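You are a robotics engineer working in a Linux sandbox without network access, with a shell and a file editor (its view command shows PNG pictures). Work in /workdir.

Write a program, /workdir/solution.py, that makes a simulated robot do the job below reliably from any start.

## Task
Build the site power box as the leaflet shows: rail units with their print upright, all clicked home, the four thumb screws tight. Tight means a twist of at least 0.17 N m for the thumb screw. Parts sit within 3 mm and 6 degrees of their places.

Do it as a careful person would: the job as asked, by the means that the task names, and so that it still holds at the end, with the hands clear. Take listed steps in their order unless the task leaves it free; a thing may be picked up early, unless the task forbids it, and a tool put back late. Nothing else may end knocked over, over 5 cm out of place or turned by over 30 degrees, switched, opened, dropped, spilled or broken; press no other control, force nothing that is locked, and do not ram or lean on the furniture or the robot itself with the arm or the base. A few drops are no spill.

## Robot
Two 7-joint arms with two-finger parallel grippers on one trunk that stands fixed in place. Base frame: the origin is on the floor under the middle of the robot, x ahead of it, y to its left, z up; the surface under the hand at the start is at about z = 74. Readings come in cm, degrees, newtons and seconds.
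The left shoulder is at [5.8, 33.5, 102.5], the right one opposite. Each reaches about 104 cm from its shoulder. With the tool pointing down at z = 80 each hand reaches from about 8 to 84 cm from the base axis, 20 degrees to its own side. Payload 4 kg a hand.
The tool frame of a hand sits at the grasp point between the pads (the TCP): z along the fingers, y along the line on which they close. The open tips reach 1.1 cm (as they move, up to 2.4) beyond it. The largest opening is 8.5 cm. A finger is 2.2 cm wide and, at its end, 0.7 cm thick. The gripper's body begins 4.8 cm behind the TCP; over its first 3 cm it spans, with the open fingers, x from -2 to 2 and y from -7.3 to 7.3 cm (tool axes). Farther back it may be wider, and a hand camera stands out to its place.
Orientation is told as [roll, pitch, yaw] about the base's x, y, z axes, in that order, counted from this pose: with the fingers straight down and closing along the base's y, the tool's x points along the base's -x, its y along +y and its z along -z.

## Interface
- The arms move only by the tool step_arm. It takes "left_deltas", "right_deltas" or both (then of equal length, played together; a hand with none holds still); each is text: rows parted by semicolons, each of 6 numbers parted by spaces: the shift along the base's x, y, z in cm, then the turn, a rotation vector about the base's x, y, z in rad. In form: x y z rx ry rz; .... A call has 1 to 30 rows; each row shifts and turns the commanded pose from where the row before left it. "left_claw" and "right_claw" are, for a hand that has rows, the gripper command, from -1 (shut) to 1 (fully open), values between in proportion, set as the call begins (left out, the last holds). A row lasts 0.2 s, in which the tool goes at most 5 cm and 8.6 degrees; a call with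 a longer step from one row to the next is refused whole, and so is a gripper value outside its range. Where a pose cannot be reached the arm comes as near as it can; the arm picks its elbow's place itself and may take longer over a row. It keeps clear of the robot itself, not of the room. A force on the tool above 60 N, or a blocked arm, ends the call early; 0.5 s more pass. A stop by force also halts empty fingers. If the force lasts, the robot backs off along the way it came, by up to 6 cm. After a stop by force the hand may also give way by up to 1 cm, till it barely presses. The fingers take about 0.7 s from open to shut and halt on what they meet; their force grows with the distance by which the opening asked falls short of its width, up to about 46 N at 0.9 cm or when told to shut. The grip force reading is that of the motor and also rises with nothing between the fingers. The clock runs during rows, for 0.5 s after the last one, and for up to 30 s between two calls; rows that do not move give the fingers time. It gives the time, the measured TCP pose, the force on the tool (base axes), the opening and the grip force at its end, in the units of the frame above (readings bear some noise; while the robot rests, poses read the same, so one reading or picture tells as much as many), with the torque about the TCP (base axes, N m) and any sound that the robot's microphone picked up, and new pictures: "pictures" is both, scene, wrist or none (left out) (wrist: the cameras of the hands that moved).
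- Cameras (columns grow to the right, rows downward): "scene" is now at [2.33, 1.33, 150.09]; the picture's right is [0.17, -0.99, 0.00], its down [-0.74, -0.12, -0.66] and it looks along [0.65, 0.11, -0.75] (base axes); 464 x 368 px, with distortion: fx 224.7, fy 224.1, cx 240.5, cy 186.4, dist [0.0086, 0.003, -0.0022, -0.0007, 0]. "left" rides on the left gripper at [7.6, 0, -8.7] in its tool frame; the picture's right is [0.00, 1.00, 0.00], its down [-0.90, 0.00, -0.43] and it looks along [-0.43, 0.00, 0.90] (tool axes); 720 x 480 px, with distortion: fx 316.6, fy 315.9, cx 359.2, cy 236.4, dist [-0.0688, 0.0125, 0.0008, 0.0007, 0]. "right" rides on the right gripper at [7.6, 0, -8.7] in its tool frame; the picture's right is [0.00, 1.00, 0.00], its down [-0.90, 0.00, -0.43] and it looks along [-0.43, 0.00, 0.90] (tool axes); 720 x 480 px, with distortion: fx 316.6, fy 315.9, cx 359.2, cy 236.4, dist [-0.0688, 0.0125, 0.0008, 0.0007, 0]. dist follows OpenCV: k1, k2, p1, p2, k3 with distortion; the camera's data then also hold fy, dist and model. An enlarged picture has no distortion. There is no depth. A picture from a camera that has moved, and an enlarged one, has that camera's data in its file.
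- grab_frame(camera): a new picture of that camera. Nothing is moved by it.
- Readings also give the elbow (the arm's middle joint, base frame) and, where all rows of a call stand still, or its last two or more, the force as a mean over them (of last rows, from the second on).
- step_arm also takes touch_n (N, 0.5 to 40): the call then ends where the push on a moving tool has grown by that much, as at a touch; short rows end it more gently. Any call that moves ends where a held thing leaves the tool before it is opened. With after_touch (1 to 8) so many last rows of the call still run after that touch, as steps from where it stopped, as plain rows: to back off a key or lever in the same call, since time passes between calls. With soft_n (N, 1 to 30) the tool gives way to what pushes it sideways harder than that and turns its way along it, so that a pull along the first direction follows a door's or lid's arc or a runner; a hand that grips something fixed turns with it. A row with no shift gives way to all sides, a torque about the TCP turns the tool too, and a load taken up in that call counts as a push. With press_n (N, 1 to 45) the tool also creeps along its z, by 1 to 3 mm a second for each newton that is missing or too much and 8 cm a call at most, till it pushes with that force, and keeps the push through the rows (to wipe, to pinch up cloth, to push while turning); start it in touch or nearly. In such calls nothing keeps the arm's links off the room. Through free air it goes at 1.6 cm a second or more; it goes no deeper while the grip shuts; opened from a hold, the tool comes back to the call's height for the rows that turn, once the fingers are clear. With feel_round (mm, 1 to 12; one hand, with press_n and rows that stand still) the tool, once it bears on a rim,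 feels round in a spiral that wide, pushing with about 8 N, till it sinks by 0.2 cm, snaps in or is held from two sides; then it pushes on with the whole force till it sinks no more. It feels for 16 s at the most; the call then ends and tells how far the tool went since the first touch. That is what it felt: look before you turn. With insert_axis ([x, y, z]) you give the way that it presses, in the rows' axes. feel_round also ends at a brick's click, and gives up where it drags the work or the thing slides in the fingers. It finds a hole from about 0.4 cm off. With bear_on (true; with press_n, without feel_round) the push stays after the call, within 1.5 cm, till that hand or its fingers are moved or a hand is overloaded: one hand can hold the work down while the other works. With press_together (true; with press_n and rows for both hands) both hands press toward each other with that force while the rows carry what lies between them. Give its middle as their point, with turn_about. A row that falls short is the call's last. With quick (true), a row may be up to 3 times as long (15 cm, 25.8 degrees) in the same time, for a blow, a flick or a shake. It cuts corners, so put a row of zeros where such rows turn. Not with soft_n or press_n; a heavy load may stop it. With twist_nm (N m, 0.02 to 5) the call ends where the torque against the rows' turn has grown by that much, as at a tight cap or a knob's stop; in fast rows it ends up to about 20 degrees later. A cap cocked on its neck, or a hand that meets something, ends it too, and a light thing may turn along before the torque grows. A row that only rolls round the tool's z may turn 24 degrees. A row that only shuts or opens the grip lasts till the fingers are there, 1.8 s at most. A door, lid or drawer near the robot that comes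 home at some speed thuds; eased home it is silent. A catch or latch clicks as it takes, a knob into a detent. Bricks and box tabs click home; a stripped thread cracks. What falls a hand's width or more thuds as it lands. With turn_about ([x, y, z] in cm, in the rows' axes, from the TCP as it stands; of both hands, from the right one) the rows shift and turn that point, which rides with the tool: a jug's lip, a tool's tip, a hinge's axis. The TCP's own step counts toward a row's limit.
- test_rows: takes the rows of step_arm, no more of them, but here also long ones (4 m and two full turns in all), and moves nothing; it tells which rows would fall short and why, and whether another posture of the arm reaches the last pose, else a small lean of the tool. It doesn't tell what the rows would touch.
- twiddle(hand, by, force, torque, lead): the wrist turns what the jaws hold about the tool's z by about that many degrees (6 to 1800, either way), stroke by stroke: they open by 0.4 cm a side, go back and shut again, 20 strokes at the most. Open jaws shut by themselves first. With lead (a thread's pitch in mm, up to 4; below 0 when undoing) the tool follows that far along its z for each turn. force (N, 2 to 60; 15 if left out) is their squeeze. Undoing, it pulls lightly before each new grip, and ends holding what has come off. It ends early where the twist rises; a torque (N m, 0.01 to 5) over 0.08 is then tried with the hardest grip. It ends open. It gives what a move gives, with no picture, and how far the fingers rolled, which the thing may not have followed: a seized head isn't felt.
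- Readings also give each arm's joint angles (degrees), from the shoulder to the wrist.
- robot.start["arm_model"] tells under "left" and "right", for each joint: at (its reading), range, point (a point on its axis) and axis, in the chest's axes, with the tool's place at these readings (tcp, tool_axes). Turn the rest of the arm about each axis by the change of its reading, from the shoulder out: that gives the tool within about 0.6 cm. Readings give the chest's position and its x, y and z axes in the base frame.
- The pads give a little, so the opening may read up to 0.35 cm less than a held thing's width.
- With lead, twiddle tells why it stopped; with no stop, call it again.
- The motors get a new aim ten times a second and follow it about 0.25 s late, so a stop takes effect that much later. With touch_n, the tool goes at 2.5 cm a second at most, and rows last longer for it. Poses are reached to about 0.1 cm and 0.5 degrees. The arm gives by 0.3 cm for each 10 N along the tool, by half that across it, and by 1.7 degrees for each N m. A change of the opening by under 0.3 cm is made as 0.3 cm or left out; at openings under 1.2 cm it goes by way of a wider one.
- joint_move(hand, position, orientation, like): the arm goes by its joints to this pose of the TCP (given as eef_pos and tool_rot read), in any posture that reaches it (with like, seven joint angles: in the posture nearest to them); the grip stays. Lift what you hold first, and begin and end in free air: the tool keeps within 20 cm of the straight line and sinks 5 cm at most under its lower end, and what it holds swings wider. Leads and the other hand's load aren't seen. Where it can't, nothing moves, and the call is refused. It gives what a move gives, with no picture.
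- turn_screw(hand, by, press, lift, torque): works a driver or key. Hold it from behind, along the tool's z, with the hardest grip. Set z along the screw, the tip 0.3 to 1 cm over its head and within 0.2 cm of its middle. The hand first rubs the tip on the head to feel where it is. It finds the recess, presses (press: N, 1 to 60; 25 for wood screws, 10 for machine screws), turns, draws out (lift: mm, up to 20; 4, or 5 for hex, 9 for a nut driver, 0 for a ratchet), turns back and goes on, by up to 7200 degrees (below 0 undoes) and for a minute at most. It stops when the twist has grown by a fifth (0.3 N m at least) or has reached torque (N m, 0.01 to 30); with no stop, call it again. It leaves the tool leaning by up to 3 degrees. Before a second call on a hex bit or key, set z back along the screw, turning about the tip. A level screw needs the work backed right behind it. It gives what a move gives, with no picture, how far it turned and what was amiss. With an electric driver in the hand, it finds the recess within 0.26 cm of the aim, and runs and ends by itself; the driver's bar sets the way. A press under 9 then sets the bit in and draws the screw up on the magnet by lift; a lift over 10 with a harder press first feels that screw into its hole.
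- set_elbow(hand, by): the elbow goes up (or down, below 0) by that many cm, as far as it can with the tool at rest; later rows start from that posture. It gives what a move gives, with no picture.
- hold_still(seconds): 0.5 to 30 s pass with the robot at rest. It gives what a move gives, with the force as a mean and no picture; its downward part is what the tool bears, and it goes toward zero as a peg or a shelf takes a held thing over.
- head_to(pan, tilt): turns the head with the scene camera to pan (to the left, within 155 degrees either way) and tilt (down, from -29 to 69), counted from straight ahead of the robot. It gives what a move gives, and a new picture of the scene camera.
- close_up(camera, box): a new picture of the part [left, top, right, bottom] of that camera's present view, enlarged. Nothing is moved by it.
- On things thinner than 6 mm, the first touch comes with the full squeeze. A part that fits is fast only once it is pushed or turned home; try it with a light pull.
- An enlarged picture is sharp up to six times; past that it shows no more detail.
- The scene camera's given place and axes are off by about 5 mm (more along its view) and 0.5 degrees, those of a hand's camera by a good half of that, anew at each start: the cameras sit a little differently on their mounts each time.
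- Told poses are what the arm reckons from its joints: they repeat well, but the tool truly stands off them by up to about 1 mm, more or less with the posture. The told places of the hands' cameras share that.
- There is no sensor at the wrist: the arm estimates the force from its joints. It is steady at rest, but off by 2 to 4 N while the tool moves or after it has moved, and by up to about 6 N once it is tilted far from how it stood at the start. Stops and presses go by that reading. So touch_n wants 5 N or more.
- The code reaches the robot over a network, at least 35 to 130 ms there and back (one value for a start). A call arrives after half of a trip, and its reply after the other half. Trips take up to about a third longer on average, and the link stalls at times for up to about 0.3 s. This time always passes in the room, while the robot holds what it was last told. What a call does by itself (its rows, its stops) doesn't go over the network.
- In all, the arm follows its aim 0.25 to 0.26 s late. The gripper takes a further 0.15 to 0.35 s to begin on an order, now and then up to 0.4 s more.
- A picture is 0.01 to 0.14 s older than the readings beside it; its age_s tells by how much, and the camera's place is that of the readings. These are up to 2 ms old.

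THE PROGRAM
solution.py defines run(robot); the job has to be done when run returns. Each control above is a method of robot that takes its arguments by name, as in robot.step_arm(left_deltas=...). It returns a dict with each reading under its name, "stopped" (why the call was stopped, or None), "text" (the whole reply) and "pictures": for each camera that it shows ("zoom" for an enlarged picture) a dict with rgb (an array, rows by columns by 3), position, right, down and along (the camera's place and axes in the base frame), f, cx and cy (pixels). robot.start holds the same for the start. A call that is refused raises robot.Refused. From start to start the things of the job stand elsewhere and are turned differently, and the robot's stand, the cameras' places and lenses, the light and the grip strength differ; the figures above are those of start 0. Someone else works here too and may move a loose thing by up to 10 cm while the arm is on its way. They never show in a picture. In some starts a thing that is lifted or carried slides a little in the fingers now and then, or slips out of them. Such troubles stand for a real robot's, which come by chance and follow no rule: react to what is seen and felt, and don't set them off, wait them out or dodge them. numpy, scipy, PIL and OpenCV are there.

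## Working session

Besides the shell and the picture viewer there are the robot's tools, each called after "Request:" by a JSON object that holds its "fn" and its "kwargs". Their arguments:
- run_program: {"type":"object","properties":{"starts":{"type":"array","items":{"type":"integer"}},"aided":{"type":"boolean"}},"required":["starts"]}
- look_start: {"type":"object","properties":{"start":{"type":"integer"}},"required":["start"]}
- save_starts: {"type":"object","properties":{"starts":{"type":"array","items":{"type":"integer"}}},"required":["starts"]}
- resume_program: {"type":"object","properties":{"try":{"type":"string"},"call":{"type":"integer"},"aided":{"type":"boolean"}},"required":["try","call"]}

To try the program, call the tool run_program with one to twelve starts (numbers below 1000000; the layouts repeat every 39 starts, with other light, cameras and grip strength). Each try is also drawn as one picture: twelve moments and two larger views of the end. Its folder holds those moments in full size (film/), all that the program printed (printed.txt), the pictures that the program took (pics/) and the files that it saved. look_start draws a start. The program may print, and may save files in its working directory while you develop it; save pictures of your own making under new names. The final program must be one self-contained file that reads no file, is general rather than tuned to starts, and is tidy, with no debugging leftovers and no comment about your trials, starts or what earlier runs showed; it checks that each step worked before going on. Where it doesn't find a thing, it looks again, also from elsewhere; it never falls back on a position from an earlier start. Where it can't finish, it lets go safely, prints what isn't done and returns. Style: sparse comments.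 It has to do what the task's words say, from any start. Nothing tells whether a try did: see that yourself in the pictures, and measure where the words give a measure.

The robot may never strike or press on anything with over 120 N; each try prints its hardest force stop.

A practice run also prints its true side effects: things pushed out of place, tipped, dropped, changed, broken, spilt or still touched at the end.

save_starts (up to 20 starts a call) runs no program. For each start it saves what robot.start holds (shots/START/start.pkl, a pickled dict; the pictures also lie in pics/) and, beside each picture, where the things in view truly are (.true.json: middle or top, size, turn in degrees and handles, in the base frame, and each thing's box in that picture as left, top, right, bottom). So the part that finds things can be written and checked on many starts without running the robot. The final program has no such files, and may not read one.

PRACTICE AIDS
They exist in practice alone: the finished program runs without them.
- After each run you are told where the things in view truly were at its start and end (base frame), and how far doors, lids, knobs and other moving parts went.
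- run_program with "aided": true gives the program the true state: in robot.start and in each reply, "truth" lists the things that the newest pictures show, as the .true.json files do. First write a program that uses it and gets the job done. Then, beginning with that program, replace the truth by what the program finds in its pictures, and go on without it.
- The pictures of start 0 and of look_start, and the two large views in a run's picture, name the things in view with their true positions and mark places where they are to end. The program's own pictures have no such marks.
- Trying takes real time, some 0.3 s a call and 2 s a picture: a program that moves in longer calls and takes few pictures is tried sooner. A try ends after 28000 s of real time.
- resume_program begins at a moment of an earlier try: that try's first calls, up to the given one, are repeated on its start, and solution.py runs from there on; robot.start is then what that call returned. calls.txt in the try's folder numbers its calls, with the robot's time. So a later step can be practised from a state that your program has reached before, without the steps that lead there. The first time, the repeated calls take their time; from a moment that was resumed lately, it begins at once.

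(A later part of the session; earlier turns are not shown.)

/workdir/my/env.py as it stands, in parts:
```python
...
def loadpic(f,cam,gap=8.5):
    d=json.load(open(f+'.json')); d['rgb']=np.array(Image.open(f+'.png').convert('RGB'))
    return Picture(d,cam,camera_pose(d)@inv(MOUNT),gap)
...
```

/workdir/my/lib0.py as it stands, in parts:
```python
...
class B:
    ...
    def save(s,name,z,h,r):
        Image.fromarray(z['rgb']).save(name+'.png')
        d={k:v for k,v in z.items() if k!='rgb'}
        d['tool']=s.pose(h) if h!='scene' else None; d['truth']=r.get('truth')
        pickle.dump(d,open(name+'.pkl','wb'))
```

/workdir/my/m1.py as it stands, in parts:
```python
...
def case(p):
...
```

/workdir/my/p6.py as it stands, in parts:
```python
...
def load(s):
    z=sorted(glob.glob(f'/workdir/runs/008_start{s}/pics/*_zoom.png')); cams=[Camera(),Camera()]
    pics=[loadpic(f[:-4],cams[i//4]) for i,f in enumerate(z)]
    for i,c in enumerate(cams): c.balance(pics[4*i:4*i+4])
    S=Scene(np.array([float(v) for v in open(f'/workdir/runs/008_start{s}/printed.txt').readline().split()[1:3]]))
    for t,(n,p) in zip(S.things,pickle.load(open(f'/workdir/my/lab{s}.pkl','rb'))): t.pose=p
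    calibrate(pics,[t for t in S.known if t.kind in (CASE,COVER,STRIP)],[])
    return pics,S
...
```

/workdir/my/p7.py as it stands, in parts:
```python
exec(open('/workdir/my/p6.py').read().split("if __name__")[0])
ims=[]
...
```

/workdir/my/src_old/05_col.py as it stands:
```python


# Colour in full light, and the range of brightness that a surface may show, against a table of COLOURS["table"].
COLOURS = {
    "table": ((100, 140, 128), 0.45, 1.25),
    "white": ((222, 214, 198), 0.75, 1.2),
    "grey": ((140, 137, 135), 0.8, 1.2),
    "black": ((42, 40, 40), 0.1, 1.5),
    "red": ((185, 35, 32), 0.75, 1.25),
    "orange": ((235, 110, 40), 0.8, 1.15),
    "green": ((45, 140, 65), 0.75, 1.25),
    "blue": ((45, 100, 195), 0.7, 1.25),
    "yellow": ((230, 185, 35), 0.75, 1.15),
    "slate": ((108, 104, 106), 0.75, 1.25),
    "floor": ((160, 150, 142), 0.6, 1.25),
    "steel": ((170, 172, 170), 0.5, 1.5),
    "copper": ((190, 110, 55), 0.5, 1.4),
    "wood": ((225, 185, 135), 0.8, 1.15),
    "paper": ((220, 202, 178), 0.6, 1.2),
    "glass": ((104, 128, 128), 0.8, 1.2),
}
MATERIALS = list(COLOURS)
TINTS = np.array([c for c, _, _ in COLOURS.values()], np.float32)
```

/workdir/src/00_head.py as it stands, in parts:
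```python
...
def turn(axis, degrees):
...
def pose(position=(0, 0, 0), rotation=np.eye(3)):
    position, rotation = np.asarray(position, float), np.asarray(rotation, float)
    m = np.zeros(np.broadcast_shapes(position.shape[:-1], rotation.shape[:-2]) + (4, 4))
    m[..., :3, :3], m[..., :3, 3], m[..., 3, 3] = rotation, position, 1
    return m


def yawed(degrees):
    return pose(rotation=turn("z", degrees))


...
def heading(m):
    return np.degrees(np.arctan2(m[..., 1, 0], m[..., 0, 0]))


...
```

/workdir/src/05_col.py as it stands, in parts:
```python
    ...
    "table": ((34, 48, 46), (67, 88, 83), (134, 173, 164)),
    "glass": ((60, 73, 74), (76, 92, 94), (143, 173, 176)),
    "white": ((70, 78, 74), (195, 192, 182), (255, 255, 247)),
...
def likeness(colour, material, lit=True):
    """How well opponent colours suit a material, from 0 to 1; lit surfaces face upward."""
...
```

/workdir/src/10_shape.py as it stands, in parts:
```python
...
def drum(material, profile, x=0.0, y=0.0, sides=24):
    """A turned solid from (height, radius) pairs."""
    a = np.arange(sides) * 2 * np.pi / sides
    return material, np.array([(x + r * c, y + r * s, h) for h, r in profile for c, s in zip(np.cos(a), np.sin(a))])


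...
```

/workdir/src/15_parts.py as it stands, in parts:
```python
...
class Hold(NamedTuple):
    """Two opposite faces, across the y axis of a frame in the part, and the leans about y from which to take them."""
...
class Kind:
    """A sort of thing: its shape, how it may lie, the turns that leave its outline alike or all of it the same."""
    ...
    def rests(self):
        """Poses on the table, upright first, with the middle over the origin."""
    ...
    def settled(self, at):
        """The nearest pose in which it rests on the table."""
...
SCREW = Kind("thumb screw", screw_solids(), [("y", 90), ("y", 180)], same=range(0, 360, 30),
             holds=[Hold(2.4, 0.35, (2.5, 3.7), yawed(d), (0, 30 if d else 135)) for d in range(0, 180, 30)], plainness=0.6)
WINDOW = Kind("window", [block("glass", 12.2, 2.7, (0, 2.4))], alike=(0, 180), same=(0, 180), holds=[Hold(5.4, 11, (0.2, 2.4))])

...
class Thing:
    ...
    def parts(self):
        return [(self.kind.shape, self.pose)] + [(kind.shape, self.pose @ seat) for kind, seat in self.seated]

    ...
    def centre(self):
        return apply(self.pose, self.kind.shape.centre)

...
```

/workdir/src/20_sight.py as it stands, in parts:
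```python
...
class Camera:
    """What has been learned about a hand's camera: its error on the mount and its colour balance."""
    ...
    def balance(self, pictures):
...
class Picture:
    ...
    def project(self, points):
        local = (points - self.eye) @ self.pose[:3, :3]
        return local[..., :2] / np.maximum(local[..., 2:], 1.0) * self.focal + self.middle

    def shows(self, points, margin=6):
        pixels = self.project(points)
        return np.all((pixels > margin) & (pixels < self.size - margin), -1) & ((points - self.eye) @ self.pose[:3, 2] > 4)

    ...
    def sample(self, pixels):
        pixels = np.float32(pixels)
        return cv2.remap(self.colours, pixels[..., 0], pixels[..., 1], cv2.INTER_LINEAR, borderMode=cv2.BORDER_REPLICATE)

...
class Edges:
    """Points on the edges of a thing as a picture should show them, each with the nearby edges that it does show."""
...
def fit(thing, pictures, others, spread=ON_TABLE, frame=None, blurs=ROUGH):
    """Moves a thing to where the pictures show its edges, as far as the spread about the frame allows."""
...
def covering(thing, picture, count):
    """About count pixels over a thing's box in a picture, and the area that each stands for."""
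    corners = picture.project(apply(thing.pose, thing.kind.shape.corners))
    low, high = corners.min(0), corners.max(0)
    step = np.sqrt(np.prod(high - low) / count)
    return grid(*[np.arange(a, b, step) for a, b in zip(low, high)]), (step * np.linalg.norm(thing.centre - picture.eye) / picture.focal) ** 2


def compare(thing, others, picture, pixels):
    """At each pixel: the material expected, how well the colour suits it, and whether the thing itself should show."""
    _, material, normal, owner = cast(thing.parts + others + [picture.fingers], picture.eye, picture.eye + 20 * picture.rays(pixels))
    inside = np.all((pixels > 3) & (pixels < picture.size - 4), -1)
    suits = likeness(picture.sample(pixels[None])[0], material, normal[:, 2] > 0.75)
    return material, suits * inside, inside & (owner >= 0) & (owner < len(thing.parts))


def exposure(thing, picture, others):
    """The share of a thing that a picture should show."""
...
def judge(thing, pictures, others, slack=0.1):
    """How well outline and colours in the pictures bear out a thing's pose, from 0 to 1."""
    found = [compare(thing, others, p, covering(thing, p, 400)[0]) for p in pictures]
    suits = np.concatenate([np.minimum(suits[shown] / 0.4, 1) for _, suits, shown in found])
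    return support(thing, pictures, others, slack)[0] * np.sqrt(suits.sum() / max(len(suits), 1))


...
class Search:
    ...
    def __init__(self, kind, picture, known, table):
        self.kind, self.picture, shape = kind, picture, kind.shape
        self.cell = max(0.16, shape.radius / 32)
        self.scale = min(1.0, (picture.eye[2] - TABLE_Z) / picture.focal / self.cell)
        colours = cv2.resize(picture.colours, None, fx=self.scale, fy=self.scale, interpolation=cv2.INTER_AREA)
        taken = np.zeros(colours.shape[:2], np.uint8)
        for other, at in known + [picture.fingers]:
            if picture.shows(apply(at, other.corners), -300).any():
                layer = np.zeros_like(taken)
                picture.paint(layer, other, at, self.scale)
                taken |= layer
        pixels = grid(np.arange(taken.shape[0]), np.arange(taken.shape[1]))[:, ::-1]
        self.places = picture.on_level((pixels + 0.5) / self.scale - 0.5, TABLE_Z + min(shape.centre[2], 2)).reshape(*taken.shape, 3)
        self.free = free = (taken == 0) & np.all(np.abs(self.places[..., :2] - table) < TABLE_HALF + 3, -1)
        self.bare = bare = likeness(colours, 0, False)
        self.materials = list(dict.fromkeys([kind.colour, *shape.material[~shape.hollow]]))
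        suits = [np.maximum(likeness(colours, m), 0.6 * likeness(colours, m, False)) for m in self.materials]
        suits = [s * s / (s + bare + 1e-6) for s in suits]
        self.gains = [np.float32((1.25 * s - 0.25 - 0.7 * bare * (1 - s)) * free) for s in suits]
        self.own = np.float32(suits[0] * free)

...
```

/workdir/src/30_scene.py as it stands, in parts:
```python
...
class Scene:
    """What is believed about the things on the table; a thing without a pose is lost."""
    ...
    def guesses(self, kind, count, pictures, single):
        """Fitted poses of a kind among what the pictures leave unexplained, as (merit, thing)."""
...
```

```bash
cd /workdir; cat >> my/env.py <<'E'
def loadsurvey(run,n=6):
    z=sorted(glob.glob(f'/workdir/runs/{run}/pics/*_zoom.png'))[:2*n]; cams=[Camera(),Camera()]
    pics=[loadpic(f[:-4],cams[i//n]) for i,f in enumerate(z)]
    for i,c in enumerate(cams): c.balance(pics[n*i:n*i+n])
    return pics,cams
KINDS=[CASE,LEAFLET,STRIP]+[k for k,_ in STEPS]
def loadscene(f,cams=None):
    d=pickle.load(open(f,'rb')); S=Scene(d['table']); S.things=[]
    for k,p,o,h in d['things']:
        t=S.case if KINDS[k] is CASE else Thing(KINDS[k]); t.pose,t.oriented=p,o; S.things.append(t)
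    S.case.seated=[(KINDS[k],p) for k,p in d['seated']]
    if cams:
        for c,a in zip(cams[::-1],d['arms']): c.correction,c.gain=a[:2]
    return S
def crop(p,t,others,r,sz=300,dots=True):
    c=p.project(t.centre); M=np.float32([[sz/2/r,0,sz/2-c[0]*sz/2/r],[0,sz/2/r,sz/2-c[1]*sz/2/r]]); im=cv2.warpAffine(p.rgb,M,(sz,sz),flags=cv2.INTER_CUBIC)
    e=Edges(t,others,p,.3)
    if e.count and dots:
        near=(e.weights*np.exp(-(e.offsets/max(.1/e.pixel,1.3))**2/2)).max(1)
        for u,n,cr in zip(p.project(e.points)@M[:,:2].T+M[:,2],near,e.crease): cv2.circle(im,tuple((u*16).round().astype(int)),22,(0,255,255) if cr else (255,0,255) if n>.2 else (255,255,0) if n>.08 else (255,0,0),-1,cv2.LINE_AA,4)
    return im
def tile(ims,cols):
    ims=ims+[ims[0]*0]*(-len(ims)%cols); Image.fromarray(np.vstack([np.hstack(ims[i:i+cols]) for i in range(0,len(ims),cols)])).save('/workdir/my/m.png')
E
cat > my/q1.py <<'E'
exec(open('/workdir/my/env.py').read())
pics,cams=loadsurvey('009_start2'); S=loadscene('/workdir/runs/009_start2/s047.pkl',cams)
t=Thing(WINDOW,pose((40,34.5,0),turn('z',84))@WINDOW.rests[0])
vs=[p for p in pics if exposure(t,p,S.parts())>.3]; fit(t,vs,S.parts()); print(t.centre,heading(t.pose),[round(judge(t,[p],S.parts()),2) for p in vs])
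print([(round(m,2),g.centre.round(),round(heading(g.pose))) for m,g in S.guesses(WINDOW,1,pics,False)])
ims=[crop(p,t,S.parts(),170,460,d) for d in (0,1) for p in vs[:3]]
tile(ims,len(ims)//2)
E
python my/q1.py
```

```text
[39.98763117 34.65642832 75.19981863] 84.35174225735894 [np.float64(0.49), np.float64(0.6)]
[]
```

View /workdir/my/m.png

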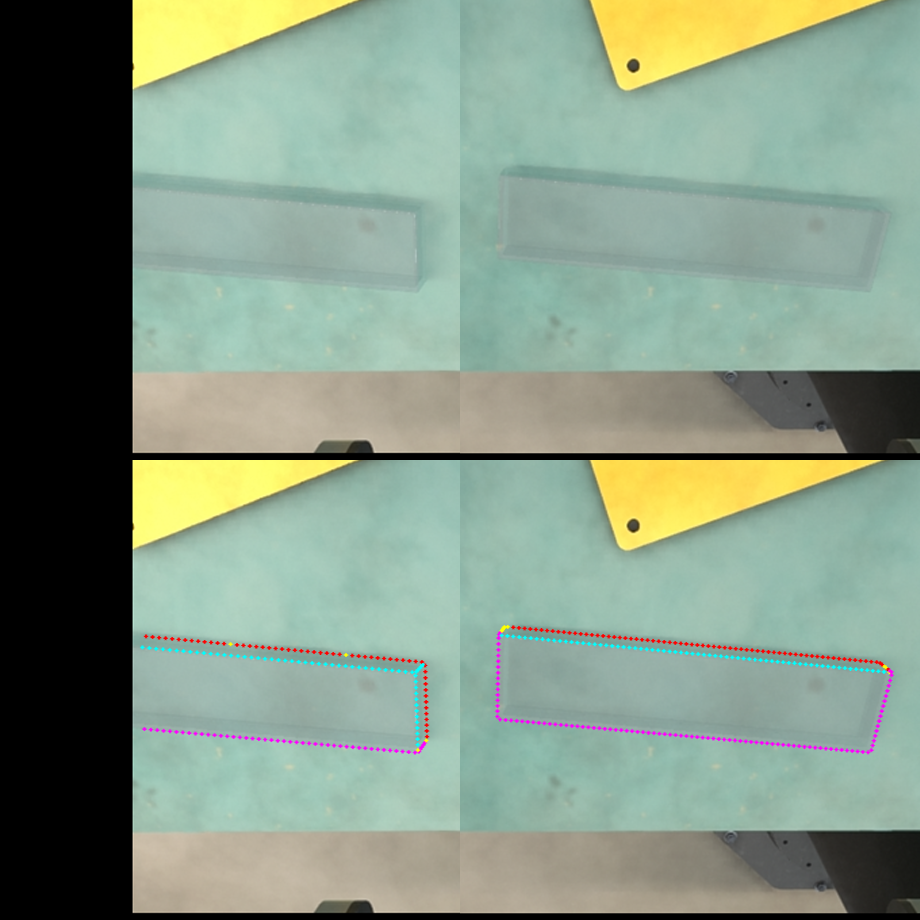

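```bash
cd /workdir; cat > my/q2.py <<'E'
exec(open('/workdir/my/env.py').read())
exec(open('/workdir/my/p6.py').read().split("KN=")[1].split("def crop")[0].join(["KN=",""]))
def rep(name,pics,S,t):
    for p in [p for p in pics if exposure(t,p,S.parts(t))>.5]:
        px,_=covering(t,p,1500); mat,su,own=compare(t,S.parts(t),p,px); c=p.sample(px[None])[0]; ins=np.all((px>3)&(px<p.size-4),-1)
        a,b=np.median(c[own],0),np.median(c[(mat==0)&ins],0); g=MATERIALS.index('glass')
        print(name,'glass',a.round(),'table',b.round(),'g/L %.3f %.3f'%(a[2]/a[0],b[2]/b[0]),'like glass %.2f bare %.2f | table: glass %.2f bare %.2f'%(np.median(likeness(c[own],g)),np.median(likeness(c[own],0,False)),np.median(likeness(c[mat==0],g)),np.median(likeness(c[mat==0],0,False))), 'judge %.2f'%judge(t,[p],S.parts(t)))
pics,cams=loadsurvey('009_start2'); S=loadscene('/workdir/runs/009_start2/s047.pkl',cams)
rep(2,pics,S,Thing(WINDOW,pose((40,34.6,0),turn('z',84.3))@WINDOW.rests[0]))
for s in (0,3,7,10,16,21,27,38):
    pics,S=load(s); t=[t for t in S.things if t.kind is WINDOW][0]
    if t.pose is not None: rep(s,pics,S,t)
print(SHADES[:2])
E
python my/q2.py
```

```text
2 glass [132. -21.  14.] table [143. -25.  21.] g/L 0.107 0.148 like glass 0.74 bare 0.55 | table: glass 0.16 bare 0.96 judge 0.49
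2 glass [124. -21.  13.] table [132. -25.  20.] g/L 0.109 0.155 like glass 0.74 bare 0.57 | table: glass 0.14 bare 0.98 judge 0.59
0 glass [120. -21.  12.] table [128. -25.  18.] g/L 0.100 0.145 like glass 0.86 bare 0.47 | table: glass 0.24 bare 0.95 judge 0.85
3 glass [128. -21.  12.] table [138. -24.  19.] g/L 0.097 0.141 like glass 0.86 bare 0.45 | table: glass 0.25 bare 0.93 judge 0.94
3 glass [132. -21.  13.] table [145. -25.  20.] g/L 0.096 0.137 like glass 0.86 bare 0.43 | table: glass 0.31 bare 0.87 judge 0.91
7 glass [133. -21.  13.] table [139. -25.  21.] g/L 0.101 0.153 like glass 0.80 bare 0.48 | table: glass 0.14 bare 0.97 judge 0.98
7 glass [134. -20.  13.] table [144. -24.  21.] g/L 0.100 0.145 like glass 0.78 bare 0.46 | table: glass 0.16 bare 0.95 judge 0.75
10 glass [131. -23.  14.] table [138. -25.  20.] g/L 0.104 0.147 like glass 0.81 bare 0.54 | table: glass 0.19 bare 0.97 judge 0.93
10 glass [132. -23.  14.] table [142. -24.  20.] g/L 0.102 0.142 like glass 0.81 bare 0.52 | table: glass 0.26 bare 0.89 judge 0.79
16 glass [132. -20.  13.] table [137. -25.  21.] g/L 0.099 0.155 like glass 0.78 bare 0.45 | table: glass 0.14 bare 0.92 judge 0.87
21 glass [128. -18.  12.] table [133. -24.  20.] g/L 0.097 0.151 like glass 0.76 bare 0.44 | table: glass 0.16 bare 0.97 judge 0.73
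21 glass [132. -18.  13.] table [142. -23.  20.] g/L 0.096 0.144 like glass 0.71 bare 0.42 | table: glass 0.20 bare 0.94 judge 0.37
27 glass [124. -19.  13.] table [136. -24.  19.] g/L 0.103 0.141 like glass 0.77 bare 0.50 | table: glass 0.24 bare 0.95 judge 0.99
27 glass [129. -19.  13.] table [143. -24.  20.] g/L 0.101 0.137 like glass 0.77 bare 0.46 | table: glass 0.30 bare 0.88 judge 0.92
38 glass [127. -22.  13.] table [138. -26.  21.] g/L 0.105 0.148 like glass 0.80 bare 0.55 | table: glass 0.17 bare 0.98 judge 0.91
38 glass [124. -22.  13.] table [136. -24.  19.] g/L 0.103 0.142 like glass 0.82 bare 0.52 | table: glass 0.23 bare 0.95 judge 0.87
[[[ 42.666668 -12.         8.      ]
  [ 79.333336 -16.        13.      ]
  [157.       -30.        24.      ]]

 [[ 69.       -14.         6.      ]
  [ 87.333336 -18.         7.      ]
  [164.       -33.        13.5     ]]]
```

```bash
cd /workdir; python - <<'E'
import re
s=open('src/05_col.py').read()
s=s.replace('"glass": ((60, 73, 74), (76, 92, 94), (143, 173, 176))','"glass": ((61, 74, 72), (77, 93, 91), (145, 175, 172))')
open('src/05_col.py','w').write(s)
s=open('src/20_sight.py').read()
s=s.replace("suits = [s * s / (s + bare + 1e-6) for s in suits]","suits = [s ** 4 / (s ** 3 + bare ** 3 + 1e-9) for s in suits]")
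open('src/20_sight.py','w').write(s)
s=open('src/15_parts.py').read()
s=s.replace("holds=[Hold(5.4, 11, (0.2, 2.4))])","holds=[Hold(5.4, 11, (0.2, 2.4))],\n              plainness=0.8)")
open('src/15_parts.py','w').write(s)
E
cat > my/q3.py <<'E'
exec(open('/workdir/my/env.py').read())
pics,cams=loadsurvey('009_start2'); S=loadscene('/workdir/runs/009_start2/s143.pkl',cams)
z=sorted(glob.glob('/workdir/runs/009_start2/pics/*_zoom.png'))
ims=[]
for f,gap in ((z[-2],8.5),(z[-1],3.4)):
    p=loadpic(f[:-4],cams[0],gap)
    for t in S.known:
        if t.kind is SCREW and p.shows(t.centre):
            o=S.parts(t); ims.append(crop(p,t,o,60,400,False)); ims.append(crop(p,t,o,60,400))
            u=copy.copy(t); fit(u,[p],o,np.r_[.5,.5,.1,.3,.3,.3]); print(t.centre,t.pose[:3,2],judge(t,[p],o),'|',u.centre,u.pose[:3,2],judge(u,[p],o)); ims.append(crop(p,u,o,60,400))
tile(ims,3)
print([(round(m,2),g.centre.round(),round(heading(g.pose))) for m,g in S.guesses(WINDOW,1,pics,False)])
E
python my/q3.py
```

```text
[39.58914907  7.0450837  75.2       ] [ 9.43022793e-01 -3.32728136e-01  6.12323400e-17] 0.567950511717179 | [39.76980398  6.95143725 75.16397078] [ 0.87188106 -0.44886975  0.19580441] 0.6307399915530375
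[35.82800735 14.51635743 75.2       ] [ 5.58785351e-01 -8.29312324e-01  6.12323400e-17] 0.4949526874323296 | [35.78787061 14.52883616 75.17504213] [ 0.45986719 -0.88687168 -0.04450612] 0.5584468622558991
[44.21590005 15.44894983 75.2       ] [8.72282175e-01 4.89002870e-01 6.12323400e-17] 0.6726449909161883 | [44.22149357 15.45306412 75.19894739] [0.87367593 0.48640886 0.00983824] 0.659444088091069
[(np.float64(0.58), array([40., 35., 75.]), -96), (np.float64(0.58), array([40., 35., 75.]), -96), (np.float64(0.1), array([ 45., -41.,  75.]), -103)]
```

View /workdir/my/m.png

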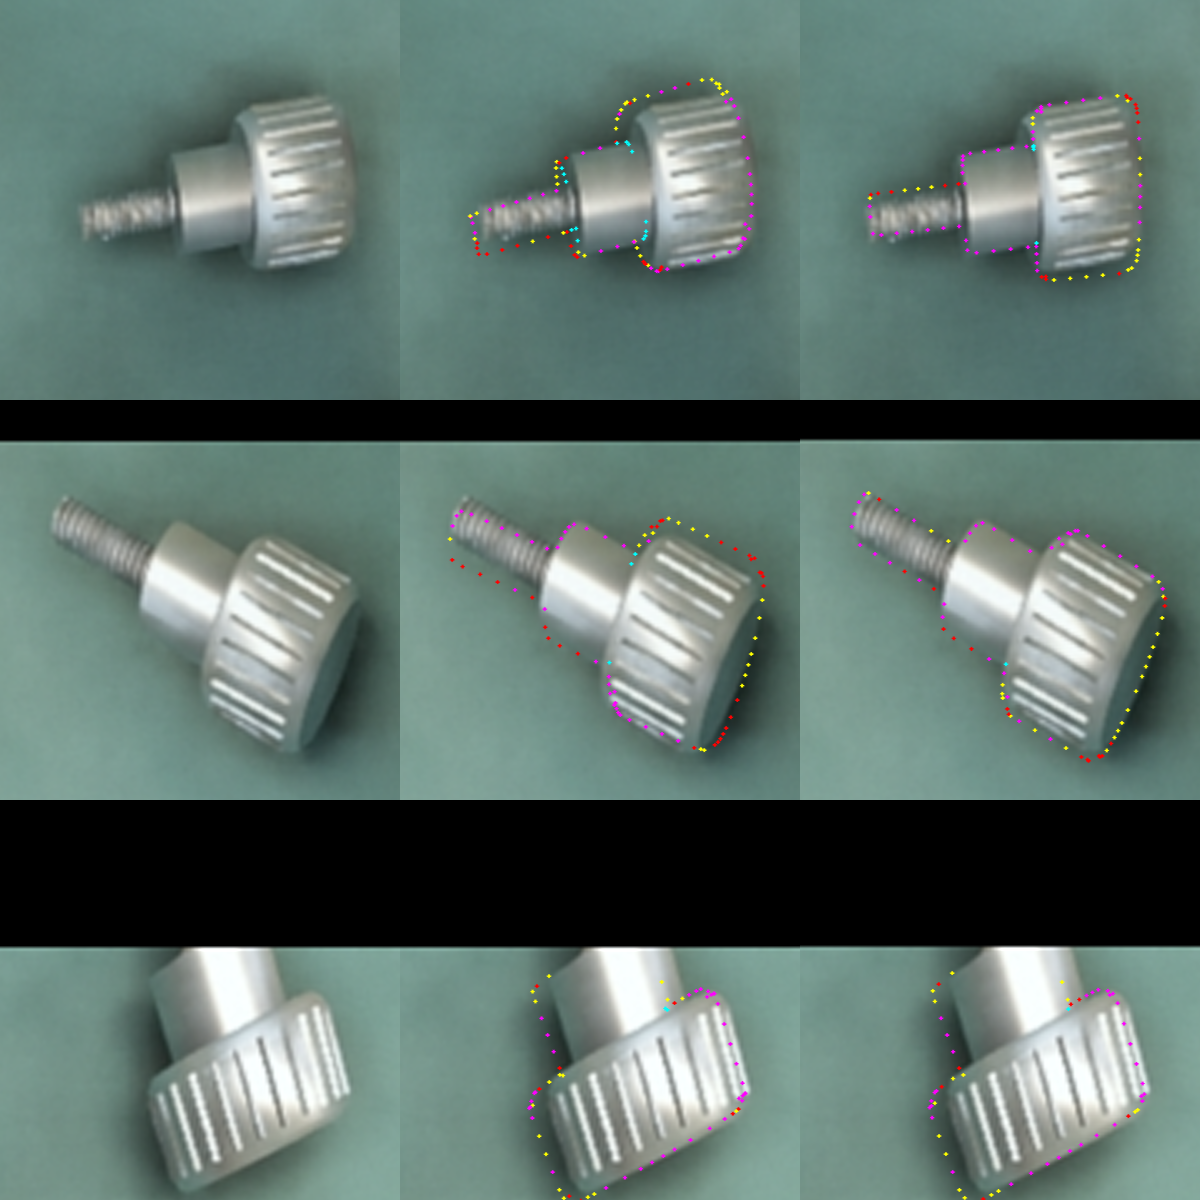

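```bash
cd /workdir; grep -l -i "thumb" shots/*/pics/*.true.json runs/*/pics/*.json 2>/dev/null | head -3; cat > my/q3.py <<'E'
exec(open('/workdir/my/env.py').read())
pics,cams=loadsurvey('009_start2'); S=loadscene('/workdir/runs/009_start2/s143.pkl',cams)
z=sorted(glob.glob('/workdir/runs/009_start2/pics/*_zoom.png'))
ims=[]
def sol(R,C,T,a,b,c,v): return [drum("steel", [(b, R-v), (b+v, R), (c-v, R), (c, R-v)]), drum("steel", [(a, C), (b, C)], sides=16), drum("steel", [(0, T), (a, T)], sides=12)]
for prm in ((1.1,.65,.28,1.4,2.4,3.8,.15),(1.1,.65,.25,1.4,2.35,3.7,.15)):
  K=Kind('s',sol(*prm),[("y",90)])
  for f,gap in ((z[-2],8.5),(z[-1],3.4)):
    p=loadpic(f[:-4],cams[0],gap)
    for t in S.known:
        if t.kind is SCREW and p.shows(t.centre):
            o=S.parts(t); u=Thing(K,K.settled(t.pose)); 
            best=max(((fit(v,[p],o,NUDGED),judge(v,[p],o),v) for v in [Thing(K,pose(u.centre)@yawed(a)@pose(-u.centre)@u.pose) for a in (-8,0,8)]),key=lambda x:x[1]); u=best[2]
            print(u.centre.round(2),np.degrees(np.arctan2(u.pose[1,2],u.pose[0,2])).round(1),best[1]); ims.append(crop(p,u,o,60,440))
tile(ims,3)
E
python my/q3.py
```

```text
[39.68  6.95 75.1 ] -22.8 0.7396063471543841
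[35.8  14.56 75.1 ] -61.5 0.7249026160585824
[44.11 15.7  75.1 ] 25.9 0.831421456195353
[39.66  6.96 75.1 ] -23.3 0.8082558827607251
[35.76 14.6  75.1 ] -59.8 0.7650217745129315
[44.15 15.7  75.1 ] 27.7 0.7981588433571462
```

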